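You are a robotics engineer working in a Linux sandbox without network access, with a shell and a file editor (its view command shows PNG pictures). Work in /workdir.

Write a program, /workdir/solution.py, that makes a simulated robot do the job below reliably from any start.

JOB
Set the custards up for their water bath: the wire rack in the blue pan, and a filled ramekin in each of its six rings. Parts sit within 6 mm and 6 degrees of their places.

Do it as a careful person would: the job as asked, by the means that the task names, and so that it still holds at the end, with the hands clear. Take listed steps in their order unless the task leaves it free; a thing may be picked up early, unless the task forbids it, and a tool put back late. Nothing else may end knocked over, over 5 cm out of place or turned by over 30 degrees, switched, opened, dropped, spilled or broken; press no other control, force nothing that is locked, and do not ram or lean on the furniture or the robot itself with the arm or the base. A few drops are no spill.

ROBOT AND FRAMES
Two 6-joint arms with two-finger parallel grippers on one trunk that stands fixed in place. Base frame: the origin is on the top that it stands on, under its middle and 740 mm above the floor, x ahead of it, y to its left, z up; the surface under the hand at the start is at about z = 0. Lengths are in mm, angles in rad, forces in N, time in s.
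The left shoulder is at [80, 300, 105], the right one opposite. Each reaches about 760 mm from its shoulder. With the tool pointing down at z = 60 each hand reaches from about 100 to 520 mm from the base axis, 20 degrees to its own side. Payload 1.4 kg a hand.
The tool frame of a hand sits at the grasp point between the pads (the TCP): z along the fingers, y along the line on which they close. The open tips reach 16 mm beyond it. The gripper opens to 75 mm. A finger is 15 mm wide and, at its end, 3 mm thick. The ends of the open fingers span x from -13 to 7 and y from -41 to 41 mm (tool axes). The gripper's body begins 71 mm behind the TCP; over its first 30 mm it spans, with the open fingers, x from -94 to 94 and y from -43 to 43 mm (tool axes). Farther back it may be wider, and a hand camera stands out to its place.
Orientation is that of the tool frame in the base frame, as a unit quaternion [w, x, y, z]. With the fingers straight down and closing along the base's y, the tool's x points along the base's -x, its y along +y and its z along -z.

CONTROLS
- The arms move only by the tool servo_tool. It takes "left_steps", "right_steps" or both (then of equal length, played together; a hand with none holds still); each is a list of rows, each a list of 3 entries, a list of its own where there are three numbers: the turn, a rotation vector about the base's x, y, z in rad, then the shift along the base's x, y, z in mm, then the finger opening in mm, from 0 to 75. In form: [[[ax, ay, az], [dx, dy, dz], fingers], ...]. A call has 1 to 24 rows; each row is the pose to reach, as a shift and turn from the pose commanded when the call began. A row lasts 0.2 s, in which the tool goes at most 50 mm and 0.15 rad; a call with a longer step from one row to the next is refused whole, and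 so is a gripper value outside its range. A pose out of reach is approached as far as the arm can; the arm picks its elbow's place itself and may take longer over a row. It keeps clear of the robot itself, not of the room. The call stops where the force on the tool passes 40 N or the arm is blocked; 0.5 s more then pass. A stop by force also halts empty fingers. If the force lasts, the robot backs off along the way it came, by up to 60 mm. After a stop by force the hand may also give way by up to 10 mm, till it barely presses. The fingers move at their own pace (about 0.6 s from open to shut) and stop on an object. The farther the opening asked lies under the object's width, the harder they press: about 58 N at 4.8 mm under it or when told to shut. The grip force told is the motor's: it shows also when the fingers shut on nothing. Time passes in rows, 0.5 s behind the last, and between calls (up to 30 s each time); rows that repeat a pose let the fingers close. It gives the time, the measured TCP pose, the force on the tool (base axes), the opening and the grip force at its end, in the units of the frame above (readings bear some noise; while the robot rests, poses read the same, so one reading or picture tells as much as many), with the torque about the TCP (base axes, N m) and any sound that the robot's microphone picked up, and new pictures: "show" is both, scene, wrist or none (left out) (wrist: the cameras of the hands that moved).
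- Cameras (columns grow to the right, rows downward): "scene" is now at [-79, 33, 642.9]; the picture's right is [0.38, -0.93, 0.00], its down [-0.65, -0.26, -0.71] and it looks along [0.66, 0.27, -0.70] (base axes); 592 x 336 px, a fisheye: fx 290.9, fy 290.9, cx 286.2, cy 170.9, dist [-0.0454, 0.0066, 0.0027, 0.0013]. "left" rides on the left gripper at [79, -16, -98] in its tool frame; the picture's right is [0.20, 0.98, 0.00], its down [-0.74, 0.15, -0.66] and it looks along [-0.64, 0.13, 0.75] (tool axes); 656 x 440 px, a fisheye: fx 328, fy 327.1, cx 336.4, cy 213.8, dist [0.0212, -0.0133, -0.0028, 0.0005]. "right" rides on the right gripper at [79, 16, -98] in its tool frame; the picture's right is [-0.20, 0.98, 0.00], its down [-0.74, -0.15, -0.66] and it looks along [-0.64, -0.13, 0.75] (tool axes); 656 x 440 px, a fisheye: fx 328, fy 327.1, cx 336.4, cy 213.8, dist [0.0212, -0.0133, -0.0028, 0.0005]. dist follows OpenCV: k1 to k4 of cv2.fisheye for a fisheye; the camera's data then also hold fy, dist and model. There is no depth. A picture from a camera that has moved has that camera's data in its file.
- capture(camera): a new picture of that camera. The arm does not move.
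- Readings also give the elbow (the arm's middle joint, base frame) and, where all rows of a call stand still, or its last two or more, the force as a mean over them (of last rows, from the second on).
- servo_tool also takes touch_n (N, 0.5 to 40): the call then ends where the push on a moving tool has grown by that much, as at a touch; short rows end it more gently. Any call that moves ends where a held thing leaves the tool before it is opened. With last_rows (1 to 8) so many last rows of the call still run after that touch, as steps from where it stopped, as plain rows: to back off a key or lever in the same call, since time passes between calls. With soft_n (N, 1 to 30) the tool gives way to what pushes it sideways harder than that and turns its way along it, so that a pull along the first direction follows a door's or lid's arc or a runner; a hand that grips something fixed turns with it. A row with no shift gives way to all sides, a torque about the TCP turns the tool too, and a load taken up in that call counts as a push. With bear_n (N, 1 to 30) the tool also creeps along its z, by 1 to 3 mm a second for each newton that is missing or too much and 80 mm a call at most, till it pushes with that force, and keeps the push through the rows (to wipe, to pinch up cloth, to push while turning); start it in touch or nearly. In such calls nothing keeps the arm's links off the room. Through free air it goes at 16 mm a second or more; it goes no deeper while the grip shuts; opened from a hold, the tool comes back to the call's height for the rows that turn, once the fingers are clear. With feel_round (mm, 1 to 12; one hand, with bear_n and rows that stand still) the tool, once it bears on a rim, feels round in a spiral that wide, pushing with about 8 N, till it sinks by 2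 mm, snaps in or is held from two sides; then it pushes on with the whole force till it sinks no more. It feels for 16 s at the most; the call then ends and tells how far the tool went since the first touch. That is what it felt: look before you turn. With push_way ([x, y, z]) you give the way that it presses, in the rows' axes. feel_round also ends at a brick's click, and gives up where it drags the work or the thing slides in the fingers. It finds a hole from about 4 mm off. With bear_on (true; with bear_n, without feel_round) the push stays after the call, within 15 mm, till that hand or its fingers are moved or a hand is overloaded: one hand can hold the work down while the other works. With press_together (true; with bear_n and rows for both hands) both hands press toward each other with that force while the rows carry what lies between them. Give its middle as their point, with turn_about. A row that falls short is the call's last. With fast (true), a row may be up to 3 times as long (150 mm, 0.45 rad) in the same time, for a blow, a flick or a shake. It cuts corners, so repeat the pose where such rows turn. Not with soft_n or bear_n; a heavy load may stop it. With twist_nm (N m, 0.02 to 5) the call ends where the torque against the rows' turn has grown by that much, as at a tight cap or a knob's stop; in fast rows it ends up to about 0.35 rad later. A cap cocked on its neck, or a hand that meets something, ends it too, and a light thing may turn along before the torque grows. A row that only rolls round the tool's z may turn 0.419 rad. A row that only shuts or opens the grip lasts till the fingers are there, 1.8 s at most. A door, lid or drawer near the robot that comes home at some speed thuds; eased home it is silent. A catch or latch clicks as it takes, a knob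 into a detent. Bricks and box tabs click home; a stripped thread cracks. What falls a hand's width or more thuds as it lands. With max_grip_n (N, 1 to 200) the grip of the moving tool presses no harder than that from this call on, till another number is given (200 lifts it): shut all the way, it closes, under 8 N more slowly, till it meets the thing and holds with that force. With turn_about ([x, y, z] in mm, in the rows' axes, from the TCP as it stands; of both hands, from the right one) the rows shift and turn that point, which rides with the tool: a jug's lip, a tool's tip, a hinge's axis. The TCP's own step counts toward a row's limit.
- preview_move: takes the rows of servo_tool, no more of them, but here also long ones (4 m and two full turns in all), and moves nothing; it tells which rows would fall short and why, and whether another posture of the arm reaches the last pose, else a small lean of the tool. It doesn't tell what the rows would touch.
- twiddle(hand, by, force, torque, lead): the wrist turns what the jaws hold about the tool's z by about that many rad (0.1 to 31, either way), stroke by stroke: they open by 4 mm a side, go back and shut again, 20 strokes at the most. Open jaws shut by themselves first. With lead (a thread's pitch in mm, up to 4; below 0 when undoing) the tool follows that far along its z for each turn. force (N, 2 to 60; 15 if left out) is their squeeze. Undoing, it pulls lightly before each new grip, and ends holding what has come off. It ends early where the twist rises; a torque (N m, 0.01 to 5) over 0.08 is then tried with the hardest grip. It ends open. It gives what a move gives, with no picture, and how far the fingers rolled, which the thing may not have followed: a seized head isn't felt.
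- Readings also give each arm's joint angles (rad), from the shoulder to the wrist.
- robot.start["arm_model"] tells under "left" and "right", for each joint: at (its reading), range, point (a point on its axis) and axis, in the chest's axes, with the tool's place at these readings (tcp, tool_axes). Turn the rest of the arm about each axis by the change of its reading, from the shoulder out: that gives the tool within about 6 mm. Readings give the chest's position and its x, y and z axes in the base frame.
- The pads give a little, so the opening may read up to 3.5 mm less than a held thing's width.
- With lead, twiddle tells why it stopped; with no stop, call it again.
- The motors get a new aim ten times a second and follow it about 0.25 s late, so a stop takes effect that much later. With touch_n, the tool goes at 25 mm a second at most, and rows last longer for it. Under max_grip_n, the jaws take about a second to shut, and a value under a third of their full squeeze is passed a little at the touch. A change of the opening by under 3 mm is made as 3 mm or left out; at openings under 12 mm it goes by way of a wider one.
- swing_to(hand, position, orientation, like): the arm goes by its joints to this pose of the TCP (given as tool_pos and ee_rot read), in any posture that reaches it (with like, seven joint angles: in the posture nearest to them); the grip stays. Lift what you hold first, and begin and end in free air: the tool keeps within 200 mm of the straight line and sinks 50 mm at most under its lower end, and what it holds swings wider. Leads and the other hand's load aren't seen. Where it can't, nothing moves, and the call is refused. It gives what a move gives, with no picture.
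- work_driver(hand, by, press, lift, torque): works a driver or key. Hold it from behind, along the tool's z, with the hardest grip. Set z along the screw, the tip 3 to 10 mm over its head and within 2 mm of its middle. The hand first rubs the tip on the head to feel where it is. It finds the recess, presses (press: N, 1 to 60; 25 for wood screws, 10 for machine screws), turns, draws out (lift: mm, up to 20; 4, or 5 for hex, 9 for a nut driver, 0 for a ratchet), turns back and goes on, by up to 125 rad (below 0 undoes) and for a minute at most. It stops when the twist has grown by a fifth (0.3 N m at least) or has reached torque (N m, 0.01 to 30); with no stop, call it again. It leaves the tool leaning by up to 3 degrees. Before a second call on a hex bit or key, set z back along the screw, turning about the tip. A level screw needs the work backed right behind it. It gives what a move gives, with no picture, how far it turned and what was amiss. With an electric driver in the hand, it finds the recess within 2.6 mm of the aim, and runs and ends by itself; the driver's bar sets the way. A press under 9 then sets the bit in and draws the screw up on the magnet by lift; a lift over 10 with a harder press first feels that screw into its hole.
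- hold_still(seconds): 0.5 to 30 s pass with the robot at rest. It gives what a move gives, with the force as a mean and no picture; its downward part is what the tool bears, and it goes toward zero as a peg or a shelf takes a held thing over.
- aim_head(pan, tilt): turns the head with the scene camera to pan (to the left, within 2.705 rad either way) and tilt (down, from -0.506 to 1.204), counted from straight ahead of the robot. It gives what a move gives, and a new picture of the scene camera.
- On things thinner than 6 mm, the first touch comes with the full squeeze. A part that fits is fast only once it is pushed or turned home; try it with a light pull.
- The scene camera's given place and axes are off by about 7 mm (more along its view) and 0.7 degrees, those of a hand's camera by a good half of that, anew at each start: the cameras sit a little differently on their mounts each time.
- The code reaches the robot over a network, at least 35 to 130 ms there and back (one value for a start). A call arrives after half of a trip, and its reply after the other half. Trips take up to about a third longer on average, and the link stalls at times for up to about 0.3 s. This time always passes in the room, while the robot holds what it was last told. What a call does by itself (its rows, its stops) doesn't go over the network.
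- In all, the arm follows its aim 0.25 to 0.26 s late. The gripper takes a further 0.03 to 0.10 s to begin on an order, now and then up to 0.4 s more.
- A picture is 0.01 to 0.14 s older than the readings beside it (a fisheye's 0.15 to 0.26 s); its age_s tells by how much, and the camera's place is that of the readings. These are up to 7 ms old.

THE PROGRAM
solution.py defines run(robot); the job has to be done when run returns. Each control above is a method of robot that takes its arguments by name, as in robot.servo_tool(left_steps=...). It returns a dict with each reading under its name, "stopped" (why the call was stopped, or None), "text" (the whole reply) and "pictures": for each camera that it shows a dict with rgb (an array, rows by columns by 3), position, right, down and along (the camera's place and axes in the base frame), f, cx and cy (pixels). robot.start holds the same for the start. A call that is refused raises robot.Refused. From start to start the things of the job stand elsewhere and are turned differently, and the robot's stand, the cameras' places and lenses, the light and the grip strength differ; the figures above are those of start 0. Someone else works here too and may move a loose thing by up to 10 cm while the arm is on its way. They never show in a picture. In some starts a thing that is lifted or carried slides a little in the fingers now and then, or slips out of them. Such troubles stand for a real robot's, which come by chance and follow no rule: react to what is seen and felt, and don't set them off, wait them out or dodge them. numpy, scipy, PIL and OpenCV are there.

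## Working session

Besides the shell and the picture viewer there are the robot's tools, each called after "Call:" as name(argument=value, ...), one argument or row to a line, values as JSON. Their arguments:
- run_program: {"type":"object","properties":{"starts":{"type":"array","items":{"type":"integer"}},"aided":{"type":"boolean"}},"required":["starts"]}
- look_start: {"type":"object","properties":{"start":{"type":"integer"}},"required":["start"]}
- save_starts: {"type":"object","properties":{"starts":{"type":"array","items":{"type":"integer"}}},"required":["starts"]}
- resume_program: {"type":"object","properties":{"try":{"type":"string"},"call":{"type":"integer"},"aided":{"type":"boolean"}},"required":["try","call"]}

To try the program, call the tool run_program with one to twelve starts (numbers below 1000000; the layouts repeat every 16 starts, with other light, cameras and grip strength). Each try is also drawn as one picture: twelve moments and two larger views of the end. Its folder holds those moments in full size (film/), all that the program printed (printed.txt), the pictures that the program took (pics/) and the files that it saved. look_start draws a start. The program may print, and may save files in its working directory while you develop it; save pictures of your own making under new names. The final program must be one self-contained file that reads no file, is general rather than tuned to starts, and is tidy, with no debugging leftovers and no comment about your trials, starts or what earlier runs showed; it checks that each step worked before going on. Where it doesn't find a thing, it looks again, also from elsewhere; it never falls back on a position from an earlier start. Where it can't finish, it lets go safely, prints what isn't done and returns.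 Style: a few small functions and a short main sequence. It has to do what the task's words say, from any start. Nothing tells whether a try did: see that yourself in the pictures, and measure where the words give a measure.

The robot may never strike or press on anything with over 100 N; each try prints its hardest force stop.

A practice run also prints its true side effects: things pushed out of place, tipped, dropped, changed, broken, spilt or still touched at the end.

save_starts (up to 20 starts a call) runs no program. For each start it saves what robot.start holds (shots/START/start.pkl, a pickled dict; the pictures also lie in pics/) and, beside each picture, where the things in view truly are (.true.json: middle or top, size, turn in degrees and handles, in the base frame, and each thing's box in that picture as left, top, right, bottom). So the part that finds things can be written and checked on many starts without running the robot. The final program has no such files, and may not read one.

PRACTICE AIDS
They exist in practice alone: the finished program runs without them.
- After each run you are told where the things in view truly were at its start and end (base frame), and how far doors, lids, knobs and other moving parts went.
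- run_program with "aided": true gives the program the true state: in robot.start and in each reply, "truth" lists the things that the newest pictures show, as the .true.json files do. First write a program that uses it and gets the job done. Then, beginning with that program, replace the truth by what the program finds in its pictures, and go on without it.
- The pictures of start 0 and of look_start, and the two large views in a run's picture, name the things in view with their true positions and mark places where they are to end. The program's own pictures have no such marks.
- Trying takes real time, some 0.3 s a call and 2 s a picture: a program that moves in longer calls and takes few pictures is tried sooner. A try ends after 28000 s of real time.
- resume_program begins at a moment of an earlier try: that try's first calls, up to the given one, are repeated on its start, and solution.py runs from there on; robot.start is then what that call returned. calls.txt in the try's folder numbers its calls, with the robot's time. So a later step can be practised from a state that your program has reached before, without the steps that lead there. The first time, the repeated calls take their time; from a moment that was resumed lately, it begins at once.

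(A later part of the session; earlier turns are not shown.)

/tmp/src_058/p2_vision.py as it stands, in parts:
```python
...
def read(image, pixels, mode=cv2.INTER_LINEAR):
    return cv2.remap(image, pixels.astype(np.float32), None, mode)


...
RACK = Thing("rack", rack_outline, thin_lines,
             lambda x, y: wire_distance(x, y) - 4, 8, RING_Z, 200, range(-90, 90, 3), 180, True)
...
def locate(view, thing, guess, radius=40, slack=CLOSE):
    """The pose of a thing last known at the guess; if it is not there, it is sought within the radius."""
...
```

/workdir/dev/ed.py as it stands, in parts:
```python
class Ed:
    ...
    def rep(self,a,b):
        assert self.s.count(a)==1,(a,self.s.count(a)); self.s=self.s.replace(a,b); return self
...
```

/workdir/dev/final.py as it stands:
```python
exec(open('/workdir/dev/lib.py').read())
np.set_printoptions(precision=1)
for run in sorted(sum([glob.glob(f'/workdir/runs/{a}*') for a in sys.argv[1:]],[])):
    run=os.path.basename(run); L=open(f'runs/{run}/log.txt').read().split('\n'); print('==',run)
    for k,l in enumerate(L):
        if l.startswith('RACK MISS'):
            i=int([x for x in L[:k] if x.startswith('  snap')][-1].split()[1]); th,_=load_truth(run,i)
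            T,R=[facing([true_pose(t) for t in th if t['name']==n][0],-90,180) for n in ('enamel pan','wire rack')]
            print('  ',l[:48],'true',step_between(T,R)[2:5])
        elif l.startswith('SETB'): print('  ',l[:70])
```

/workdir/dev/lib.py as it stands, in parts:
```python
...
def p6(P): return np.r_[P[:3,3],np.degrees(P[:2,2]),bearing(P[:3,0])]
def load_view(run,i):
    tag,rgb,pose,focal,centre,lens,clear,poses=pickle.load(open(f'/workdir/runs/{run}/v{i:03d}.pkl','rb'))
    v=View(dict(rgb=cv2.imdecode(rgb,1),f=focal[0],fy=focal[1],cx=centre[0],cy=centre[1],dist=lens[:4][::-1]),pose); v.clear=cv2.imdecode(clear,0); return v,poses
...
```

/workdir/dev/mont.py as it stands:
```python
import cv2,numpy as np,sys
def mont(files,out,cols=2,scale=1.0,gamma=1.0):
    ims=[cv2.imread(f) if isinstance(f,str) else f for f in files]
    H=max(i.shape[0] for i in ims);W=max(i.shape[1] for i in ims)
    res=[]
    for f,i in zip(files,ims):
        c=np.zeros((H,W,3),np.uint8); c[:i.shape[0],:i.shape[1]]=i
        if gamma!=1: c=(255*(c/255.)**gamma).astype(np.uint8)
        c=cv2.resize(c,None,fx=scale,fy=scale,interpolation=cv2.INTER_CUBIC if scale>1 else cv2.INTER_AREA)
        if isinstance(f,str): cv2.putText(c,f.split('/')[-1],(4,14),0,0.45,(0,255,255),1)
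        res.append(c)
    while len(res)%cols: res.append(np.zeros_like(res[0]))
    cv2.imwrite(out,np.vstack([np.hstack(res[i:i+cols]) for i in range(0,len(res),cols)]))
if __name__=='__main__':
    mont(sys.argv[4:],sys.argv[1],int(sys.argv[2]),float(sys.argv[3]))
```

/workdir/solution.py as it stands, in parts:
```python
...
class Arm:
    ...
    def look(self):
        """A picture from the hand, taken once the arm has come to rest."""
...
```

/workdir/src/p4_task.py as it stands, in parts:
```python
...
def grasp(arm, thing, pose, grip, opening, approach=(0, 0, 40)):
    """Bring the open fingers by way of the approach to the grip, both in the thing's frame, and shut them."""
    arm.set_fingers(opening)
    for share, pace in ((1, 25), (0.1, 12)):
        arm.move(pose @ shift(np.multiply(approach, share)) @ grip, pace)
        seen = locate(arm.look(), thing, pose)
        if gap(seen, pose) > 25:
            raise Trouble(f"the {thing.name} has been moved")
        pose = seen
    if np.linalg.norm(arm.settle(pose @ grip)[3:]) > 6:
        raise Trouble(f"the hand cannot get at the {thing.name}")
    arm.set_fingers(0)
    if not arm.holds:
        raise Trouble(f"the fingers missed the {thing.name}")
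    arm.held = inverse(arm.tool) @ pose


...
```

Call:
run_program(
  starts=[162,164,168,169,172,161],
  aided=true,
)

```text
start 162: the program ran to its end; ended at 280 s after 172 calls; force stops 0; side effects: none; picture: runs/062_start162/film.png
truly, at the start (base frame, mm): enamel pan middle [369.0, 240.0, 25.0], turned -88.0 degrees; wire rack middle [353.0, 549.0, 47.0], turned 0.0 degrees; filled ramekin middle [165.0, -206.0, 30.0], turned 12.0 degrees; filled ramekin middle [326.0, -152.0, 34.0], turned -75.0 degrees; filled ramekin middle [468.0, -247.0, 30.0], turned 55.0 degrees; filled ramekin middle [188.0, 108.0, 24.0], turned -96.0 degrees; filled ramekin middle [344.0, -35.0, 34.0], turned -6.0 degrees; filled ramekin middle [528.0, -106.0, 30.0], turned -141.0 degrees; bath leaflet middle [630.0, 223.0, 133.0], turned -89.0 degrees; ramekin board middle [335.0, -93.0, 5.0], turned -98.0 degrees
truly, at the end (base frame, mm): enamel pan middle [369.0, 240.0, 25.0], turned -88.0 degrees; wire rack middle [368.0, 241.0, 51.0], turned -89.0 degrees; filled ramekin middle [420.0, 351.0, 37.0], turned 156.0 degrees; filled ramekin middle [326.0, -152.0, 34.0], turned -75.0 degrees; filled ramekin middle [468.0, -247.0, 30.0], turned 55.0 degrees; filled ramekin middle [188.0, 108.0, 24.0], turned -96.0 degrees; filled ramekin middle [344.0, -35.0, 34.0], turned -6.0 degrees; filled ramekin middle [528.0, -106.0, 30.0], turned -141.0 degrees; ramekin board middle [335.0, -94.0, 5.0], turned -98.0 degrees

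start 164: the program ran to its end; ended at 269 s after 170 calls; force stops 0; side effects: none; picture: runs/062_start164/film.png
truly, at the start (base frame, mm): enamel pan middle [389.0, 224.0, 25.0], turned -90.0 degrees; wire rack middle [344.0, 558.0, 47.0], turned 5.0 degrees; filled ramekin middle [181.0, -256.0, 24.0], turned 100.0 degrees; filled ramekin middle [385.0, -153.0, 34.0], turned -1.0 degrees; filled ramekin middle [539.0, -187.0, 30.0], turned 67.0 degrees; filled ramekin middle [126.0, 8.0, 24.0], turned 7.0 degrees; filled ramekin middle [337.0, -42.0, 34.0], turned 4.0 degrees; filled ramekin middle [494.0, -64.0, 34.0], turned 174.0 degrees; ramekin board middle [339.0, -102.0, 5.0], turned -88.0 degrees; bath leaflet middle [627.0, 212.0, 133.0], turned -91.0 degrees
truly, at the end (base frame, mm): enamel pan middle [389.0, 224.0, 25.0], turned -90.0 degrees; wire rack middle [391.0, 223.0, 51.0], turned -90.0 degrees; filled ramekin middle [445.0, 331.0, 37.0], turned 133.0 degrees; filled ramekin middle [385.0, -153.0, 34.0], turned -1.0 degrees; filled ramekin middle [539.0, -187.0, 30.0], turned 67.0 degrees; filled ramekin middle [126.0, 8.0, 24.0], turned 7.0 degrees; filled ramekin middle [337.0, -42.0, 34.0], turned 4.0 degrees; filled ramekin middle [494.0, -64.0, 34.0], turned 174.0 degrees; ramekin board middle [339.0, -102.0, 5.0], turned -88.0 degrees

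start 168: the program ran to its end; ended at 287 s after 174 calls; force stops 0; side effects: none; picture: runs/062_start168/film.png
truly, at the start (base frame, mm): enamel pan middle [372.0, 227.0, 25.0], turned -89.0 degrees; wire rack middle [383.0, 575.0, 47.0], turned -1.0 degrees; filled ramekin middle [155.0, -192.0, 31.0], turned -168.0 degrees; filled ramekin middle [408.0, -235.0, 31.0], turned 175.0 degrees; filled ramekin middle [534.0, -227.0, 29.0], turned -128.0 degrees; filled ramekin middle [219.0, -52.0, 34.0], turned -21.0 degrees; filled ramekin middle [338.0, -52.0, 34.0], turned 2.0 degrees; filled ramekin middle [544.0, -68.0, 24.0], turned -13.0 degrees; bath leaflet middle [609.0, 232.0, 133.0], turned -88.0 degrees; ramekin board middle [338.0, -111.0, 5.0], turned -90.0 degrees
truly, at the end (base frame, mm): enamel pan middle [372.0, 227.0, 25.0], turned -89.0 degrees; wire rack middle [373.0, 227.0, 51.0], turned -89.0 degrees; filled ramekin middle [426.0, 334.0, 37.0], turned -70.0 degrees; filled ramekin middle [408.0, -235.0, 31.0], turned 175.0 degrees; filled ramekin middle [534.0, -227.0, 29.0], turned -128.0 degrees; filled ramekin middle [219.0, -52.0, 34.0], turned -21.0 degrees; filled ramekin middle [338.0, -52.0, 34.0], turned 2.0 degrees; filled ramekin middle [544.0, -68.0, 24.0], turned -13.0 degrees; ramekin board middle [338.0, -111.0, 5.0], turned -90.0 degrees; bath leaflet middle [609.0, 232.0, 133.0], turned -88.0 degrees

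start 169: the program ran to its end; ended at 436 s after 276 calls; force stops 0; side effects: none; picture: runs/062_start169/film.png
truly, at the start (base frame, mm): enamel pan middle [386.0, 235.0, 25.0], turned -86.0 degrees; wire rack middle [414.0, 566.0, 47.0], turned 0.0 degrees; filled ramekin middle [154.0, -203.0, 31.0], turned -103.0 degrees; filled ramekin middle [292.0, -192.0, 34.0], turned -127.0 degrees; filled ramekin middle [480.0, -151.0, 34.0], turned -6.0 degrees; filled ramekin middle [129.0, 4.0, 29.0], turned -28.0 degrees; filled ramekin middle [329.0, -27.0, 34.0], turned 4.0 degrees; filled ramekin middle [447.0, -22.0, 34.0], turned 27.0 degrees; bath leaflet middle [623.0, 230.0, 133.0], turned -90.0 degrees; ramekin board middle [331.0, -86.0, 5.0], turned -88.0 degrees
truly, at the end (base frame, mm): enamel pan middle [386.0, 235.0, 25.0], turned -86.0 degrees; wire rack middle [385.0, 236.0, 51.0], turned -85.0 degrees; filled ramekin middle [430.0, 349.0, 37.0], turned -34.0 degrees; filled ramekin middle [292.0, -192.0, 34.0], turned -127.0 degrees; filled ramekin middle [480.0, -151.0, 34.0], turned -6.0 degrees; filled ramekin middle [129.0, 4.0, 29.0], turned -28.0 degrees; filled ramekin middle [329.0, -27.0, 34.0], turned 4.0 degrees; filled ramekin middle [447.0, -22.0, 34.0], turned 27.0 degrees; ramekin board middle [331.0, -86.0, 5.0], turned -88.0 degrees
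Setback: the rack does not sit in the middle of the pan
Setback: the rack does not sit in the middle of the pan

start 172: the program ran to its end; ended at 313 s after 191 calls; force stops 0; side effects: none; picture: runs/062_start172/film.png
truly, at the start (base frame, mm): enamel pan middle [374.0, 209.0, 25.0], turned -90.0 degrees; wire rack middle [362.0, 578.0, 47.0], turned -1.0 degrees; filled ramekin middle [192.0, -230.0, 30.0], turned -34.0 degrees; filled ramekin middle [364.0, -245.0, 24.0], turned -92.0 degrees; filled ramekin middle [474.0, -187.0, 34.0], turned -178.0 degrees; filled ramekin middle [232.0, -34.0, 34.0], turned -21.0 degrees; filled ramekin middle [351.0, -34.0, 34.0], turned 2.0 degrees; filled ramekin middle [469.0, -33.0, 34.0], turned 25.0 degrees; bath leaflet middle [623.0, 230.0, 133.0], turned -90.0 degrees; ramekin board middle [351.0, -93.0, 5.0], turned -90.0 degrees
truly, at the end (base frame, mm): enamel pan middle [374.0, 209.0, 25.0], turned -90.0 degrees; wire rack middle [374.0, 210.0, 51.0], turned -91.0 degrees; filled ramekin middle [430.0, 318.0, 37.0], turned 42.0 degrees; filled ramekin middle [364.0, -245.0, 24.0], turned -92.0 degrees; filled ramekin middle [474.0, -187.0, 34.0], turned -178.0 degrees; filled ramekin middle [232.0, -34.0, 34.0], turned -21.0 degrees; filled ramekin middle [351.0, -34.0, 34.0], turned 2.0 degrees; filled ramekin middle [469.0, -33.0, 34.0], turned 25.0 degrees; ramekin board middle [351.0, -93.0, 5.0], turned -90.0 degrees
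Setback: cannot see the rack

start 161: the program ran to its end; ended at 296 s after 173 calls; force stops 0; side effects: none; picture: runs/062_start161/film.png
truly, at the start (base frame, mm): enamel pan middle [376.0, 221.0, 25.0], turned -89.0 degrees; wire rack middle [354.0, 580.0, 47.0], turned -5.0 degrees; filled ramekin middle [211.0, -231.0, 24.0], turned -176.0 degrees; filled ramekin middle [345.0, -165.0, 34.0], turned -75.0 degrees; filled ramekin middle [537.0, -241.0, 29.0], turned 157.0 degrees; filled ramekin middle [178.0, 101.0, 24.0], turned 7.0 degrees; filled ramekin middle [361.0, -47.0, 34.0], turned -6.0 degrees; filled ramekin middle [479.0, -64.0, 34.0], turned 17.0 degrees; ramekin board middle [353.0, -106.0, 5.0], turned -98.0 degrees; bath leaflet middle [623.0, 230.0, 133.0], turned -90.0 degrees
truly, at the end (base frame, mm): enamel pan middle [366.0, 271.0, 25.0], turned -89.0 degrees; wire rack middle [366.0, 271.0, 51.0], turned -89.0 degrees; filled ramekin middle [418.0, 380.0, 37.0], turned -45.0 degrees; filled ramekin middle [345.0, -165.0, 34.0], turned -75.0 degrees; filled ramekin middle [537.0, -241.0, 29.0], turned 157.0 degrees; filled ramekin middle [178.0, 101.0, 24.0], turned 7.0 degrees; filled ramekin middle [361.0, -47.0, 34.0], turned -6.0 degrees; filled ramekin middle [479.0, -64.0, 34.0], turned 17.0 degrees; ramekin board middle [353.0, -106.0, 5.0], turned -98.0 degrees
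```

```bash
cd /workdir; awk '/RELAY left/{f=1} f{print; n++} n>70{exit}' runs/062_start164/log.txt | grep -v "snap\|cup?" | cut -c1-170; python3 dev/final.py 062; grep -B14 -A12 "cannot see the rack" runs/062_start172/log.txt | cut -c1-190
```

```text
RELAY left [ 161.4 -258.5   51.2    1.3   -1.2    0. ] [155. 130.  49.   0.   0.   0.]
    . l t 156.6 n 29 at [ 150.6 -188.9  152.9] miss [-0.4 -0.1  0.5  1.8  0.7  3. ] F [-0.2, 4.2, -2.6] w 46.1  
   pinch -1 12 inf 77.61
   pinch 1 12 inf 77.61
   pinch -1 17 inf 77.61
   pinch 1 17 inf 77.61
   pinch -1 22 inf 77.61
   pinch 1 22 inf 77.61
   pinch -1 27 inf 77.61
   pinch 1 27 inf 77.61
   pinch -1 32 inf 77.61
   pinch 1 32 inf 77.61
   pinch -1 37 46.38 -45.0
   pinch 1 37 40.75 0.01
    . l t 162.0 n 4 at [ 150.7 -189.5  150.7] miss [-0.  -0.  -0.   0.1 -0.6 -2.2] F [0.2, -2.6, 0.8] w 28.1  
    . l t 164.0 n 7 at [ 219.3 -238.2  107.9] miss [-0.4 -0.4 -0.  -2.8 -0.7  5.4] F [-0.8, -1.0, 1.2] w 28.1  
CREPT [-0.  -0.   0.1  0.5  0.1  0. ]
ramekin 0.99 106 [ 184.5 -256.2   60.4    0.6    1.2  -77.6] d [-0.4 -0.1  0.   2.7 -1.2  0.4]
    . l t 167.2 n 7 at [ 223.5 -238.6   65.5] miss [-0.1  0.1  0.  -0.8  0.7 -1.4] F [3.4, -8.1, 1.6] w 28.1  
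CREPT [ 0.1  0.   0.  -0.1  0.3 -0.9]
ramekin 0.87 84 [ 183.9 -255.9   60.9    0.8    1.3  -77.6] d [-0.   0.1 -0.  -0.6  0.3  0.5]
    . l t 169.8 n 4 at [ 223.5 -238.6   62.4] miss [ 0.2  0.1  0.  -0.1  0.5 -0.9] F [-1.6, 1.4, 1.2] w 28.1  
    . l t 171.5 n 4 at [ 223.4 -239.4   62. ] miss [-0.2  0.2 -0.5 -0.1 -0.7 -0.5] F [0.0, 0.5, 0.8] w 4.8  
    . l t 173.5 n 7 at [ 181.8 -254.2   70.7] miss [  1.1   0.3   0.1  -0.1   0.9 -14.5] F [-1.0, 2.9, -3.1] w 4.6  
ramekin 0.91 88 [ 182.7 -249.9   68.9   -2.7    0.3  -77.6] d [-0.5 -3.8 -0.   1.   4.3 -1.8]
    . l t 176.9 n 10 at [ 185.  -244.2  143.9] miss [  3.   -0.6   0.3   2.5   5.1 -16. ] F [0.3, -2.3, -3.4] w 4.6  ["left hand out of reach, approached as far as the ar
    . l t 180.5 n 15 at [247.4 -30.6 166.2] miss [-0.9 -0.5  0.  -2.7 -1.6  8.4] F [1.1, -2.6, -4.2] w 4.6  
ramekin 0.96 91 [247.7 -29.5 166.1  -1.2   0.4 -60. ] d [ 0.4 -0.7  0.   0.   1.6  0.3]
    . l t 183.9 n 8 at [190.5  76.1 135.8] miss [-0.3 -0.1  0.1  0.5  1.3  3.8] F [1.9, -2.9, -1.2] w 4.6  
    . l t 187.1 n 13 at [157.3 128.4 133. ] miss [-0.5  0.5 -0.   2.3 -1.5  0.5] F [-1.4, -0.3, -3.6] w 4.6  
ramekin 0.81 79 [155.7 126.7 132.3   0.3   0.8 -90.8] d [-0.3 -0.2  0.  -1.5 -1.7 -0.7]
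    . l t 190.5 n 8 at [154.2 130.2  75.1] miss [-0.9 -0.2 -0.  -0.8  0.3  4.3] F [0.1, -0.4, -0.8] w 4.6  
ramekin 0.9 85 [155.1 131.6  75.7  -0.4   0.8 -90.8] d [ 0.1 -0.2  0.   0.9  1.4  0.6]
    . l t 193.1 n 4 at [155.8 130.2  65.3] miss [ 0.3 -0.1 -0.1  0.9  0.1 -0.4] F [-0.8, 1.2, -1.7] w 4.6  
    . l t 194.5 n 4 at [155.5 129.8  56.8] miss [ 0.1 -0.2 -0.   0.5 -0.3  1.7] F [0.7, 0.0, -0.6] w 4.6  
    . l t 195.8 n 4 at [154.5 129.4  49.6] miss [ 0.1 -0.1 -0.  -0.5 -0.7  0.8] F [-0.6, 1.2, -0.1] w 4.6  
    . l t 197.2 n 4 at [154.9 129.1  49.1] miss [-0.5  0.1  0.1 -0.1 -0.9  4.4] F [-0.3, 0.6, 5.9] w 4.6  
    . l t 198.6 n 4 at [154.5 128.2  49.4] miss [-0.7  0.4  0.3 -0.5 -1.5  5.1] F [1.0, 3.7, 9.8] w 4.6  
    . l t 201.0 n 4 at [195.2 131.4  49.5] miss [0.2 0.  0.3 0.6 1.  0. ] F [-0.3, 0.7, -0.3] w 21.6  
    . l t 202.7 n 6 at [193.  130.5  67.6] miss [ -0.2   0.7  -0.6  -2.4  -0.9 -12. ] F [0.8, -0.2, -1.8] w 21.6  
    . l t 204.5 n 6 at [193.3 131.1 150.8] miss [-0.  -0.1 -0.1  0.4  0.6  0.8] F [1.9, 1.0, 0.6] w 21.6  
FILL 0 [154.5 128.2  49.4   0.4   0.7 -90.5]
    . l t 207.1 n 10 at [144.8 145.9 151.4] miss [-0.2 -0.1 -0.4  0.5 -0.7  1.4] F [0.2, 1.7, -0.8] w 21.6  
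   pinch -1 12 13.88 15.0
    . l t 212.4 n 4 at [144.4 145.7 151.4] miss [-0.1  0.1  0.2 -0.2 -0.1  0. ] F [0.7, 0.8, -1.3] w 27.6  
    . l t 214.6 n 8 at [121.1 103.1  98.3] miss [ 0.2 -0.2 -0.  -0.1 -0.4  3.1] F [1.1, 0.3, 1.2] w 27.6  
ramekin 0.93 114 [153.9 128.9  48.8   0.9   0.7 -46.1] d [-0.3  0.   0.   0.1 -0.9  0.2]
    . l t 217.8 n 7 at [120.7 102.2  59.3] miss [ 0.1 -0.2  0.1 -0.1 -0.2 -0.3] F [-0.1, 0.2, 1.3] w 27.6  
ramekin 0.95 97 [154.5 129.1  48.5   0.8   0.7 -46.1] d [-0.1 -0.   0.   0.6  0.2 -0.3]
    . l t 220.3 n 4 at [122.1 101.8  55.3] miss [-0.  -0.   0.2  0.8 -0.6 -0. ] F [-0.7, 0.2, 0.6] w 27.6  
    . l t 221.9 n 4 at [122.9 102.6  55.1] miss [ 0.  -0.2  0.   0.9  0.8 -0.1] F [-1.6, -0.4, 2.8] w 4.1  
    . l t 223.9 n 7 at [152.  130.9  66.4] miss [ 0.6  0.7 -0.3 -1.9  1.2 -7.2] F [0.3, 0.1, -3.9] w 4.1  
ramekin 0.97 87 [152.2 131.1  65.3   3.1   0.9 -46.4] d [-1.2  1.6  0.1  0.3  0.2 -1.1]
    . l t 227.3 n 8 at [149.9 130.  134.9] miss [-0.5  1.  -0.1 -2.2 -1.   0.8] F [0.6, 1.3, -4.4] w 4.1  
    . l t 229.4 n 8 at [188.9  76.3 133.1] miss [ 0.2 -0.2  0.2 -1.1  1.3  0.9] F [-1.9, 2.5, -3.8] w 4.1  
== 062_start161
   RACK MISS 0.9 [ 0.  -0.   0.1  0.2  0.7  3.4] 0. true [-0.  0.  0.]
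== 062_start162
   RACK MISS 1.0 [-0.   0.  -0.1  0.1  0.9  3.2] 0. true [-1. -1.  1.]
== 062_start164
   RACK MISS 0.99 [-0.  -0.   0.6  2.5 -0.9  3.3] 0 true [ 0.  2. -1.]
== 062_start168
   RACK MISS 1.0 [-0.  -0.  -0.   1.1 -0.7  3.2] 0. true [-0.  1. -1.]
== 062_start169
   RACK MISS 0.9 [ 0.  -0.   0.6  4.4  0.1  3.3] 0. true [ 1.  3. -1.]
   SETBACK 120.0 the rack does not sit in the middle of the pan
   RACK MISS 0.91 [ 0.  -0.   0.5  4.2 -0.1  3.3] 0 true [ 1.  3. -1.]
   RACK MISS 0.91 [ 0.  -0.   0.8  2.7  3.9  3.3] 0 true [1. 1. 3.]
   SETBACK 203.0 the rack does not sit in the middle of the pan
   RACK MISS 0.9 [ 0.  -0.   0.8  2.7  3.7  3.3] 0. true [1. 1. 3.]
   RACK MISS 0.9 [ 0.  -0.   0.8  0.6  1.8  3.3] 0. true [ 1. -1.  1.]
== 062_start172
   SETBACK 68.0 cannot see the rack
   RACK MISS 0.99 [-0.  -0.  -0.   0.3  1.1  3.3] 0 true [-1.  0.  1.]
    . l t 55.2 n 21 at [334.9 546.2 178.1] miss [ 0.5 -0.  -0.8 -0.2 -3.   3.2] F [-2.3, -2.2, -2.3] w 75.1  
  snap 7 rack
rack 0.94 401 [364.5 576.7   0.9   0.1  -0.1  -1.3] d [ 0.1 -0.   0.2 -0.4  0.6  0.4]
PICK RACK 80.0 8 [364.5 576.7   0.9   0.1  -0.1  -1.3]
    . l t 58.6 n 4 at [334.8 546.5 177.6] miss [-0.1 -0.1  0.2 -0.1  0.3 -0.5] F [2.1, 1.2, 1.7] w 45.9  
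    . l t 62.0 n 14 at [356.3 579.3  66.3] miss [ 0.2  0.1  0.8 -1.5  2.6  2.6] F [3.1, 4.3, 2.6] w 45.9  
CREPT [ 0.1 -0.1 -0.   0.3  0.3 -0.5]
   search rack 0.66 172 -> 0.67 173
  snap 8 rack
rack 0.66 172 [353.  584.2   1.5   0.1  -0.1  -0.9] d [ -0.   -0.    0.4 -11.5   7.5   0.6]
    . l t 67.0 n 7 at [347.7 582.8  29.7] miss [ 0.1 -0.1 -0.5  1.4 -1.4  1.4] F [0.5, -0.7, 1.3] w 45.9  
   search rack 0.48 113 -> 0.49 118
  snap 9 rack
rack 0.48 113 [352.5 585.7   1.5  -1.   -0.3  -0.8] d [ 0.1 -1.2  0.2 -0.5  1.5 -0. ]
SETBACK 68.0 cannot see the rack
    . l t 72.0 n 8 at [348.7 582.2 167.5] miss [-0.6  0.5 -0.   1.  -0.7 -7.5] F [0.3, -0.2, -1.0] w 45.9  
    . l t 74.6 n 10 at [243.6 484.  179.1] miss [ 0.   0.2 -0.2 -0.3  0.3  4.1] F [2.2, 0.9, 1.6] w 45.9  
  snap 10 head pan
head pan 1.0 206 [371.5 207.2   9.9   0.6  -0.6 -89.4]
    . l t 78.9 n 6 at [333.1 549.9 174.8] miss [ 0.7 -0.5  0.5 -2.1  0.7 -0.1] F [-2.4, -2.2, -2.9] w 45.9  
  snap 11 find rack
find rack 0.89 393 [462.3 579.6   0.1  -0.2  -0.1  -1.1]
    . l t 88.2 n 13 at [318.6 206.6 174.6] miss [-0.2  0.7  0.1  2.1  0.1 -0.5] F [3.7, 0.2, 1.1] w 45.9  
  snap 12 pan
pan 1.0 136 [370.9 207.   -1.2   0.5   0.5 -90.7] d [-0.5  0.5 -1.3 -0.6 -0.2 -1.2]
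    . l t 93.3 n 16 at [337.1  71.8  91.7] miss [ 0.2 -0.   0.5 -2.2  2.4  1.7] F [-2.3, 1.6, -0.1] w 45.9  
  snap 13 pan
```

```bash
cd /workdir; python3 - <<'EOF'
exec(open('/workdir/dev/lib.py').read())
import time
for i in (8,9):
    v,poses=load_view('062_start172',i)
    guess=load_view('062_start172',i-1)[1][0]
    for r in (40,140):
        t=time.time()
        try: print(i,r,p6(locate(v,RACK,guess,r)),time.time()-t)
        except Trouble as e: print(i,r,e)
EOF
grep -h "^rack " runs/05[48]*/log.txt runs/06*/log.txt 2>/dev/null | awk '{print int($2*10)/10}' | sort | uniq -c
```

```text
   search rack 0.66 172 -> 0.67 173
rack 0.66 172 [353.04 584.17   1.5    0.13  -0.11  -0.94] d [ -0.02  -0.01   0.37 -11.46   7.49   0.6 ]
8 40 [353.04 584.17   1.5    0.13  -0.11  -0.94] 1.6830594539642334
   search rack 0.66 172 -> 0.85 273
rack 0.85 273 [460.65 582.27   1.27   0.15  -0.08  -1.02] d [-0.05  0.01  0.29 96.15  5.59  0.37]
8 140 [460.65 582.27   1.27   0.15  -0.08  -1.02] 1.954683542251587
   search rack 0.48 113 -> 0.49 118
rack 0.48 113 [352.55 585.72   1.48  -1.04  -0.26  -0.77] d [ 0.15 -1.17  0.17 -0.5   1.54 -0.02]
9 40 cannot see the rack
   search rack 0.48 113 -> 0.54 158
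rack 0.48 113 [352.55 585.72   1.48  -1.04  -0.26  -0.77] d [ 0.15 -1.17  0.17 -0.5   1.54 -0.02]
9 140 cannot see the rack
      1 0.3
      1 0.4
      5 0.6
     36 0.7
    498 0.8
    824 0.9
      1 1
```

```bash
cd /workdir; cat > /tmp/e5.py <<'EOF'
exec(open('/workdir/dev/ed.py').read())
with Ed('p4_task.py') as e:
    e.rep('''        seen = locate(arm.look(), thing, pose)
''','''        seen = locate(arm.look(), thing, pose, 0.7 * thing.size)
''')
EOF
python3 /tmp/e5.py; rm -rf /tmp/src_063; cp -r src /tmp/src_063; python3 dev/build.py final; python3 /tmp/unused.py; cp solution.py /tmp/final_v3.py
```

```text
1344 lines
once: run 1335
custard_probe {'width'}
china_probe {'width'}
finger_probe {'width'}
rack_outline {'eye'}
[]
[]
```

Call:
run_program(
  starts=[30009,30012,30013,30014,30015,30016,30017,30018,30019,30020,30021,30022],
)

```text
start 30009: the program ran to its end; ended at 1045 s after 825 calls; force stops 0; side effects: none; picture: runs/063_start30009/film.png
truly, at the start (base frame, mm): enamel pan middle [386.0, 235.0, 25.0], turned -86.0 degrees; wire rack middle [414.0, 566.0, 47.0], turned 0.0 degrees; filled ramekin middle [154.0, -203.0, 31.0], turned -103.0 degrees; filled ramekin middle [292.0, -192.0, 34.0], turned -127.0 degrees; filled ramekin middle [480.0, -151.0, 34.0], turned -6.0 degrees; filled ramekin middle [129.0, 4.0, 29.0], turned -28.0 degrees; filled ramekin middle [329.0, -27.0, 34.0], turned 4.0 degrees; filled ramekin middle [447.0, -22.0, 34.0], turned 27.0 degrees; bath leaflet middle [623.0, 230.0, 133.0], turned -90.0 degrees; ramekin board middle [331.0, -86.0, 5.0], turned -88.0 degrees
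truly, at the end (base frame, mm): enamel pan middle [386.0, 235.0, 25.0], turned -86.0 degrees; wire rack middle [388.0, 238.0, 51.0], turned -86.0 degrees; filled ramekin middle [336.0, 233.0, 37.0], turned 101.0 degrees; filled ramekin middle [327.0, 342.0, 37.0], turned -26.0 degrees; filled ramekin middle [344.0, 127.0, 37.0], turned 86.0 degrees; filled ramekin middle [434.0, 350.0, 37.0], turned 148.0 degrees; filled ramekin middle [443.0, 240.0, 37.0], turned 47.0 degrees; filled ramekin middle [453.0, 135.0, 37.0], turned 121.0 degrees; ramekin board middle [331.0, -86.0, 5.0], turned -88.0 degrees
Setback: the rack does not sit in the middle of the pan
Setback: a ramekin is out of reach
Setback: a ramekin is out of reach
Setback: a ramekin is out of reach
The rack and all six ramekins are set.

start 30012: the program ran to its end; ended at 910 s after 578 calls; force stops 0; side effects: none; picture: runs/063_start30012/film.png
truly, at the start (base frame, mm): enamel pan middle [374.0, 209.0, 25.0], turned -90.0 degrees; wire rack middle [362.0, 578.0, 47.0], turned -1.0 degrees; filled ramekin middle [192.0, -230.0, 30.0], turned -34.0 degrees; filled ramekin middle [364.0, -245.0, 24.0], turned -92.0 degrees; filled ramekin middle [474.0, -187.0, 34.0], turned -178.0 degrees; filled ramekin middle [232.0, -34.0, 34.0], turned -21.0 degrees; filled ramekin middle [351.0, -34.0, 34.0], turned 2.0 degrees; filled ramekin middle [469.0, -33.0, 34.0], turned 25.0 degrees; bath leaflet middle [623.0, 230.0, 133.0], turned -90.0 degrees; ramekin board middle [351.0, -93.0, 5.0], turned -90.0 degrees
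truly, at the end (base frame, mm): enamel pan middle [374.0, 209.0, 25.0], turned -90.0 degrees; wire rack middle [372.0, 210.0, 51.0], turned -90.0 degrees; filled ramekin middle [317.0, 319.0, 37.0], turned 61.0 degrees; filled ramekin middle [317.0, 210.0, 37.0], turned 7.0 degrees; filled ramekin middle [317.0, 102.0, 37.0], turned -86.0 degrees; filled ramekin middle [424.0, 318.0, 37.0], turned 48.0 degrees; filled ramekin middle [427.0, 212.0, 37.0], turned 67.0 degrees; filled ramekin middle [427.0, 103.0, 37.0], turned -162.0 degrees; ramekin board middle [351.0, -93.0, 5.0], turned -90.0 degrees
The rack and all six ramekins are set.

start 30013: the program ran to its end; ended at 952 s after 626 calls; force stops 0; side effects: none; picture: runs/063_start30013/film.png
truly, at the start (base frame, mm): enamel pan middle [368.0, 230.0, 25.0], turned -90.0 degrees; wire rack middle [371.0, 572.0, 47.0], turned -2.0 degrees; filled ramekin middle [155.0, -164.0, 24.0], turned 94.0 degrees; filled ramekin middle [388.0, -151.0, 34.0], turned -70.0 degrees; filled ramekin middle [519.0, -218.0, 32.0], turned -81.0 degrees; filled ramekin middle [259.0, -16.0, 34.0], turned 34.0 degrees; filled ramekin middle [394.0, -32.0, 34.0], turned -1.0 degrees; filled ramekin middle [513.0, -38.0, 34.0], turned 22.0 degrees; bath leaflet middle [599.0, 234.0, 133.0], turned -91.0 degrees; ramekin board middle [391.0, -92.0, 5.0], turned -93.0 degrees
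truly, at the end (base frame, mm): enamel pan middle [368.0, 230.0, 25.0], turned -90.0 degrees; wire rack middle [368.0, 228.0, 51.0], turned -90.0 degrees; filled ramekin middle [422.0, 229.0, 37.0], turned -163.0 degrees; filled ramekin middle [314.0, 336.0, 37.0], turned 104.0 degrees; filled ramekin middle [314.0, 120.0, 37.0], turned 16.0 degrees; filled ramekin middle [420.0, 336.0, 37.0], turned 107.0 degrees; filled ramekin middle [424.0, 121.0, 37.0], turned 139.0 degrees; filled ramekin middle [312.0, 227.0, 37.0], turned 109.0 degrees; ramekin board middle [391.0, -92.0, 5.0], turned -93.0 degrees; bath leaflet middle [599.0, 234.0, 133.0], turned -91.0 degrees
The rack and all six ramekins are set.

start 30014: the program ran to its end; ended at 997 s after 677 calls; force stops 0; side effects: none; picture: runs/063_start30014/film.png
truly, at the start (base frame, mm): enamel pan middle [376.0, 243.0, 25.0], turned -89.0 degrees; wire rack middle [346.0, 551.0, 47.0], turned 5.0 degrees; filled ramekin middle [302.0, -207.0, 34.0], turned 145.0 degrees; filled ramekin middle [433.0, -197.0, 34.0], turned 9.0 degrees; filled ramekin middle [589.0, -175.0, 30.0], turned -179.0 degrees; filled ramekin middle [206.0, -15.0, 30.0], turned 62.0 degrees; filled ramekin middle [397.0, -46.0, 34.0], turned 4.0 degrees; filled ramekin middle [599.0, -66.0, 24.0], turned -10.0 degrees; ramekin board middle [398.0, -105.0, 5.0], turned -88.0 degrees; bath leaflet middle [631.0, 242.0, 133.0], turned -91.0 degrees
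truly, at the end (base frame, mm): enamel pan middle [376.0, 243.0, 25.0], turned -89.0 degrees; wire rack middle [378.0, 242.0, 51.0], turned -89.0 degrees; filled ramekin middle [435.0, 133.0, 37.0], turned -132.0 degrees; filled ramekin middle [323.0, 349.0, 37.0], turned 164.0 degrees; filled ramekin middle [326.0, 134.0, 37.0], turned -81.0 degrees; filled ramekin middle [431.0, 352.0, 37.0], turned 152.0 degrees; filled ramekin middle [432.0, 244.0, 37.0], turned 62.0 degrees; filled ramekin middle [325.0, 242.0, 37.0], turned 126.0 degrees; ramekin board middle [398.0, -106.0, 5.0], turned -88.0 degrees
Setback: cannot see the ramekin
The rack and all six ramekins are set.

start 30015: the program ran to its end; ended at 972 s after 609 calls; force stops 0; side effects: none; picture: runs/063_start30015/film.png
truly, at the start (base frame, mm): enamel pan middle [377.0, 248.0, 25.0], turned -92.0 degrees; wire rack middle [370.0, 565.0, 47.0], turned 2.0 degrees; filled ramekin middle [228.0, -181.0, 34.0], turned -84.0 degrees; filled ramekin middle [383.0, -180.0, 34.0], turned -66.0 degrees; filled ramekin middle [530.0, -181.0, 31.0], turned -84.0 degrees; filled ramekin middle [123.0, -24.0, 24.0], turned 88.0 degrees; filled ramekin middle [333.0, -49.0, 34.0], turned 8.0 degrees; filled ramekin middle [451.0, -36.0, 34.0], turned 31.0 degrees; ramekin board middle [340.0, -108.0, 5.0], turned -84.0 degrees; bath leaflet middle [627.0, 219.0, 133.0], turned -89.0 degrees
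truly, at the end (base frame, mm): enamel pan middle [377.0, 248.0, 25.0], turned -92.0 degrees; wire rack middle [376.0, 248.0, 51.0], turned -92.0 degrees; filled ramekin middle [426.0, 138.0, 37.0], turned -12.0 degrees; filled ramekin middle [322.0, 250.0, 37.0], turned 18.0 degrees; filled ramekin middle [319.0, 141.0, 37.0], turned 19.0 degrees; filled ramekin middle [434.0, 353.0, 37.0], turned -93.0 degrees; filled ramekin middle [429.0, 248.0, 37.0], turned 68.0 degrees; filled ramekin middle [325.0, 358.0, 37.0], turned -134.0 degrees; ramekin board middle [340.0, -108.0, 5.0], turned -84.0 degrees
Setback: stopped in row 7 (left hand): the held thing left the tool; the commanded pose is now the measured one
The rack and all six ramekins are set.

start 30016: the program ran to its end; ended at 950 s after 620 calls; force stops 0; side effects: none; picture: runs/063_start30016/film.png
truly, at the start (base frame, mm): enamel pan middle [395.0, 216.0, 25.0], turned -91.0 degrees; wire rack middle [358.0, 568.0, 47.0], turned -3.0 degrees; filled ramekin middle [194.0, -211.0, 31.0], turned -54.0 degrees; filled ramekin middle [355.0, -171.0, 34.0], turned -76.0 degrees; filled ramekin middle [472.0, -189.0, 34.0], turned -53.0 degrees; filled ramekin middle [174.0, 28.0, 24.0], turned -96.0 degrees; filled ramekin middle [373.0, -53.0, 34.0], turned -7.0 degrees; filled ramekin middle [491.0, -72.0, 34.0], turned 16.0 degrees; ramekin board middle [364.0, -112.0, 5.0], turned -99.0 degrees; bath leaflet middle [623.0, 230.0, 133.0], turned -90.0 degrees
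truly, at the end (base frame, mm): enamel pan middle [395.0, 216.0, 25.0], turned -91.0 degrees; wire rack middle [395.0, 215.0, 51.0], turned -91.0 degrees; filled ramekin middle [447.0, 107.0, 37.0], turned 60.0 degrees; filled ramekin middle [343.0, 324.0, 37.0], turned 95.0 degrees; filled ramekin middle [338.0, 109.0, 37.0], turned 29.0 degrees; filled ramekin middle [452.0, 322.0, 37.0], turned -26.0 degrees; filled ramekin middle [448.0, 215.0, 37.0], turned 134.0 degrees; filled ramekin middle [340.0, 215.0, 37.0], turned 131.0 degrees; ramekin board middle [364.0, -112.0, 5.0], turned -99.0 degrees
The rack and all six ramekins are set.

start 30017: the program ran to its end; ended at 893 s after 572 calls; force stops 0; side effects: none; picture: runs/063_start30017/film.png
truly, at the start (base frame, mm): enamel pan middle [376.0, 221.0, 25.0], turned -89.0 degrees; wire rack middle [354.0, 580.0, 47.0], turned -5.0 degrees; filled ramekin middle [211.0, -231.0, 24.0], turned -176.0 degrees; filled ramekin middle [345.0, -165.0, 34.0], turned -75.0 degrees; filled ramekin middle [537.0, -241.0, 29.0], turned 157.0 degrees; filled ramekin middle [178.0, 101.0, 24.0], turned 7.0 degrees; filled ramekin middle [361.0, -47.0, 34.0], turned -6.0 degrees; filled ramekin middle [479.0, -64.0, 34.0], turned 17.0 degrees; ramekin board middle [353.0, -106.0, 5.0], turned -98.0 degrees; bath leaflet middle [623.0, 230.0, 133.0], turned -90.0 degrees
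truly, at the end (base frame, mm): enamel pan middle [376.0, 221.0, 25.0], turned -89.0 degrees; wire rack middle [376.0, 222.0, 51.0], turned -90.0 degrees; filled ramekin middle [321.0, 329.0, 37.0], turned -32.0 degrees; filled ramekin middle [431.0, 113.0, 37.0], turned 17.0 degrees; filled ramekin middle [322.0, 113.0, 37.0], turned -71.0 degrees; filled ramekin middle [429.0, 330.0, 37.0], turned 71.0 degrees; filled ramekin middle [430.0, 222.0, 37.0], turned 48.0 degrees; filled ramekin middle [320.0, 221.0, 37.0], turned 86.0 degrees; ramekin board middle [353.0, -106.0, 5.0], turned -98.0 degrees
The rack and all six ramekins are set.

start 30018: the program ran to its end; ended at 903 s after 597 calls; force stops 0; side effects: none; picture: runs/063_start30018/film.png
truly, at the start (base frame, mm): enamel pan middle [369.0, 240.0, 25.0], turned -88.0 degrees; wire rack middle [353.0, 549.0, 47.0], turned 0.0 degrees; filled ramekin middle [165.0, -206.0, 30.0], turned 12.0 degrees; filled ramekin middle [326.0, -152.0, 34.0], turned -75.0 degrees; filled ramekin middle [468.0, -247.0, 30.0], turned 55.0 degrees; filled ramekin middle [188.0, 108.0, 24.0], turned -96.0 degrees; filled ramekin middle [344.0, -35.0, 34.0], turned -6.0 degrees; filled ramekin middle [528.0, -106.0, 30.0], turned -141.0 degrees; bath leaflet middle [630.0, 223.0, 133.0], turned -89.0 degrees; ramekin board middle [335.0, -93.0, 5.0], turned -98.0 degrees
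truly, at the end (base frame, mm): enamel pan middle [369.0, 240.0, 25.0], turned -88.0 degrees; wire rack middle [369.0, 241.0, 51.0], turned -88.0 degrees; filled ramekin middle [426.0, 132.0, 37.0], turned 34.0 degrees; filled ramekin middle [312.0, 347.0, 37.0], turned 88.0 degrees; filled ramekin middle [319.0, 131.0, 37.0], turned 166.0 degrees; filled ramekin middle [422.0, 350.0, 37.0], turned -30.0 degrees; filled ramekin middle [425.0, 243.0, 37.0], turned 66.0 degrees; filled ramekin middle [315.0, 239.0, 37.0], turned -47.0 degrees; ramekin board middle [335.0, -93.0, 5.0], turned -98.0 degrees
Setback: the ramekin has been moved
The rack and all six ramekins are set.

start 30019: the program ran to its end; ended at 889 s after 589 calls; force stops 0; side effects: none; picture: runs/063_start30019/film.png
truly, at the start (base frame, mm): enamel pan middle [370.0, 217.0, 25.0], turned -89.0 degrees; wire rack middle [341.0, 539.0, 47.0], turned 5.0 degrees; filled ramekin middle [227.0, -235.0, 30.0], turned -98.0 degrees; filled ramekin middle [338.0, -238.0, 30.0], turned 91.0 degrees; filled ramekin middle [509.0, -221.0, 34.0], turned 65.0 degrees; filled ramekin middle [242.0, -38.0, 34.0], turned -25.0 degrees; filled ramekin middle [360.0, -47.0, 34.0], turned -2.0 degrees; filled ramekin middle [479.0, -55.0, 34.0], turned 21.0 degrees; ramekin board middle [356.0, -106.0, 5.0], turned -94.0 degrees; bath leaflet middle [623.0, 230.0, 133.0], turned -90.0 degrees
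truly, at the end (base frame, mm): enamel pan middle [370.0, 217.0, 25.0], turned -89.0 degrees; wire rack middle [373.0, 218.0, 51.0], turned -89.0 degrees; filled ramekin middle [318.0, 324.0, 37.0], turned 0.0 degrees; filled ramekin middle [320.0, 217.0, 37.0], turned -156.0 degrees; filled ramekin middle [320.0, 108.0, 37.0], turned 158.0 degrees; filled ramekin middle [424.0, 327.0, 37.0], turned 42.0 degrees; filled ramekin middle [428.0, 218.0, 37.0], turned 80.0 degrees; filled ramekin middle [430.0, 110.0, 37.0], turned 131.0 degrees; ramekin board middle [356.0, -106.0, 5.0], turned -94.0 degrees
Setback: the rack does not sit in the middle of the pan
The rack and all six ramekins are set.

start 30020: the program ran to its end; ended at 903 s after 615 calls; force stops 0; side effects: none; picture: runs/063_start30020/film.png
truly, at the start (base frame, mm): enamel pan middle [389.0, 224.0, 25.0], turned -90.0 degrees; wire rack middle [344.0, 558.0, 47.0], turned 5.0 degrees; filled ramekin middle [181.0, -256.0, 24.0], turned 100.0 degrees; filled ramekin middle [385.0, -153.0, 34.0], turned -1.0 degrees; filled ramekin middle [539.0, -187.0, 30.0], turned 67.0 degrees; filled ramekin middle [126.0, 8.0, 24.0], turned 7.0 degrees; filled ramekin middle [337.0, -42.0, 34.0], turned 4.0 degrees; filled ramekin middle [494.0, -64.0, 34.0], turned 174.0 degrees; ramekin board middle [339.0, -102.0, 5.0], turned -88.0 degrees; bath leaflet middle [627.0, 212.0, 133.0], turned -91.0 degrees
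truly, at the end (base frame, mm): enamel pan middle [389.0, 224.0, 25.0], turned -90.0 degrees; wire rack middle [390.0, 222.0, 51.0], turned -90.0 degrees; filled ramekin middle [444.0, 114.0, 37.0], turned 3.0 degrees; filled ramekin middle [337.0, 332.0, 37.0], turned 158.0 degrees; filled ramekin middle [336.0, 115.0, 37.0], turned 168.0 degrees; filled ramekin middle [444.0, 330.0, 37.0], turned 164.0 degrees; filled ramekin middle [444.0, 222.0, 37.0], turned 74.0 degrees; filled ramekin middle [336.0, 224.0, 37.0], turned -44.0 degrees; ramekin board middle [339.0, -102.0, 5.0], turned -88.0 degrees
The rack and all six ramekins are set.

start 30021: the program ran to its end; ended at 872 s after 580 calls; force stops 0; side effects: none; picture: runs/063_start30021/film.png
truly, at the start (base frame, mm): enamel pan middle [391.0, 242.0, 25.0], turned -89.0 degrees; wire rack middle [344.0, 550.0, 47.0], turned 1.0 degrees; filled ramekin middle [191.0, -228.0, 30.0], turned -33.0 degrees; filled ramekin middle [354.0, -242.0, 30.0], turned -84.0 degrees; filled ramekin middle [542.0, -225.0, 31.0], turned 31.0 degrees; filled ramekin middle [233.0, -8.0, 34.0], turned -95.0 degrees; filled ramekin middle [371.0, -46.0, 34.0], turned 0.0 degrees; filled ramekin middle [490.0, -50.0, 34.0], turned 23.0 degrees; ramekin board middle [369.0, -105.0, 5.0], turned -92.0 degrees; bath leaflet middle [628.0, 245.0, 133.0], turned -91.0 degrees
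truly, at the end (base frame, mm): enamel pan middle [391.0, 242.0, 25.0], turned -89.0 degrees; wire rack middle [391.0, 242.0, 51.0], turned -89.0 degrees; filled ramekin middle [448.0, 136.0, 37.0], turned 87.0 degrees; filled ramekin middle [336.0, 241.0, 37.0], turned 67.0 degrees; filled ramekin middle [338.0, 132.0, 37.0], turned 136.0 degrees; filled ramekin middle [443.0, 350.0, 37.0], turned -26.0 degrees; filled ramekin middle [445.0, 242.0, 37.0], turned 48.0 degrees; filled ramekin middle [335.0, 349.0, 37.0], turned 171.0 degrees; ramekin board middle [369.0, -105.0, 5.0], turned -92.0 degrees
The rack and all six ramekins are set.

start 30022: the program ran to its end; ended at 877 s after 581 calls; force stops 0; side effects: none; picture: runs/063_start30022/film.png
truly, at the start (base frame, mm): enamel pan middle [391.0, 218.0, 25.0], turned -90.0 degrees; wire rack middle [346.0, 577.0, 47.0], turned -5.0 degrees; filled ramekin middle [249.0, -154.0, 34.0], turned -90.0 degrees; filled ramekin middle [368.0, -154.0, 34.0], turned -67.0 degrees; filled ramekin middle [496.0, -234.0, 29.0], turned 12.0 degrees; filled ramekin middle [173.0, 19.0, 29.0], turned -34.0 degrees; filled ramekin middle [368.0, -36.0, 34.0], turned 2.0 degrees; filled ramekin middle [487.0, -36.0, 34.0], turned 25.0 degrees; bath leaflet middle [623.0, 230.0, 133.0], turned -90.0 degrees; ramekin board middle [368.0, -95.0, 5.0], turned -90.0 degrees
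truly, at the end (base frame, mm): enamel pan middle [391.0, 218.0, 25.0], turned -90.0 degrees; wire rack middle [390.0, 218.0, 51.0], turned -89.0 degrees; filled ramekin middle [445.0, 111.0, 37.0], turned 65.0 degrees; filled ramekin middle [336.0, 219.0, 37.0], turned 37.0 degrees; filled ramekin middle [337.0, 110.0, 37.0], turned 111.0 degrees; filled ramekin middle [443.0, 327.0, 37.0], turned 100.0 degrees; filled ramekin middle [445.0, 219.0, 37.0], turned 84.0 degrees; filled ramekin middle [334.0, 327.0, 37.0], turned 174.0 degrees; ramekin board middle [368.0, -95.0, 5.0], turned -90.0 degrees
The rack and all six ramekins are set.
```

```bash
cd /workdir; cat > dev/measure2.py <<'EOF'
import numpy as np, sys
def rings(p):
    a=np.radians(p[2]); R=np.array([[np.cos(a),-np.sin(a)],[np.sin(a),np.cos(a)]])
    return np.array([(x,y) for x in (-108,0,108) for y in (-54,54)])@R.T+p[:2]
for line in sys.stdin:
    v=list(map(float,line.split()))
    if not v: continue
    pan,rack,cups=np.array(v[1:4]),np.array(v[4:7]),np.reshape(v[7:],(-1,2))
    d=np.linalg.norm(cups[:,None]-rings(rack),axis=2); e=np.linalg.norm(cups[:,None]-rings(pan),axis=2)
    print(int(v[0]),'rack off %.1f mm %d deg'%(np.hypot(*(pan-rack)[:2]),abs(pan[2]-rack[2])),'| rings filled',len(set(d.argmin(1))),'worst cup %.1f (vs pan-centred %.1f)'%(d.min(1).max(),e.min(1).max()))
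EOF
python3 dev/measure2.py <<'EOF'
30009 386 235 -86 388 238 -86 336 233 327 342 344 127 434 350 443 240 453 135
30012 374 209 -90 372 210 -90 317 319 317 210 317 102 424 318 427 212 427 103
30013 368 230 -90 368 228 -90 422 229 314 336 314 120 420 336 424 121 312 227
30014 376 243 -89 378 242 -89 435 133 323 349 326 134 431 352 432 244 325 242
30015 377 248 -92 376 248 -92 426 138 322 250 319 141 434 353 429 248 325 358
30016 395 216 -91 395 215 -91 447 107 343 324 338 109 452 322 448 215 340 215
30017 376 221 -89 376 222 -90 321 329 431 113 322 113 429 330 430 222 320 221
30018 369 240 -88 369 241 -88 426 132 312 347 319 131 422 350 425 243 315 239
30019 370 217 -89 373 218 -89 318 324 320 217 320 108 424 327 428 218 430 110
30020 389 224 -90 390 222 -90 444 114 337 332 336 115 444 330 444 222 336 224
30021 391 242 -89 391 242 -89 448 136 336 241 338 132 443 350 445 242 335 349
30022 391 218 -90 390 218 -89 445 111 336 219 337 110 443 327 445 219 334 327
EOF
```

```text
30009 rack off 3.6 mm 0 deg | rings filled 6 worst cup 3.7 (vs pan-centred 6.9)
30012 rack off 2.2 mm 0 deg | rings filled 6 worst cup 2.2 (vs pan-centred 4.1)
30013 rack off 2.0 mm 0 deg | rings filled 6 worst cup 2.2 (vs pan-centred 3.6)
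30014 rack off 2.2 mm 0 deg | rings filled 6 worst cup 2.3 (vs pan-centred 4.3)
30015 rack off 1.0 mm 0 deg | rings filled 6 worst cup 2.1 (vs pan-centred 2.7)
30016 rack off 1.0 mm 0 deg | rings filled 6 worst cup 1.5 (vs pan-centred 2.2)
30017 rack off 1.0 mm 1 deg | rings filled 6 worst cup 2.2 (vs pan-centred 2.2)
30018 rack off 1.0 mm 0 deg | rings filled 6 worst cup 3.0 (vs pan-centred 2.8)
30019 rack off 3.2 mm 0 deg | rings filled 6 worst cup 1.5 (vs pan-centred 4.1)
30020 rack off 2.2 mm 0 deg | rings filled 6 worst cup 2.2 (vs pan-centred 2.2)
30021 rack off 0.0 mm 0 deg | rings filled 6 worst cup 1.5 (vs pan-centred 1.5)
30022 rack off 1.0 mm 1 deg | rings filled 6 worst cup 2.0 (vs pan-centred 3.2)
```

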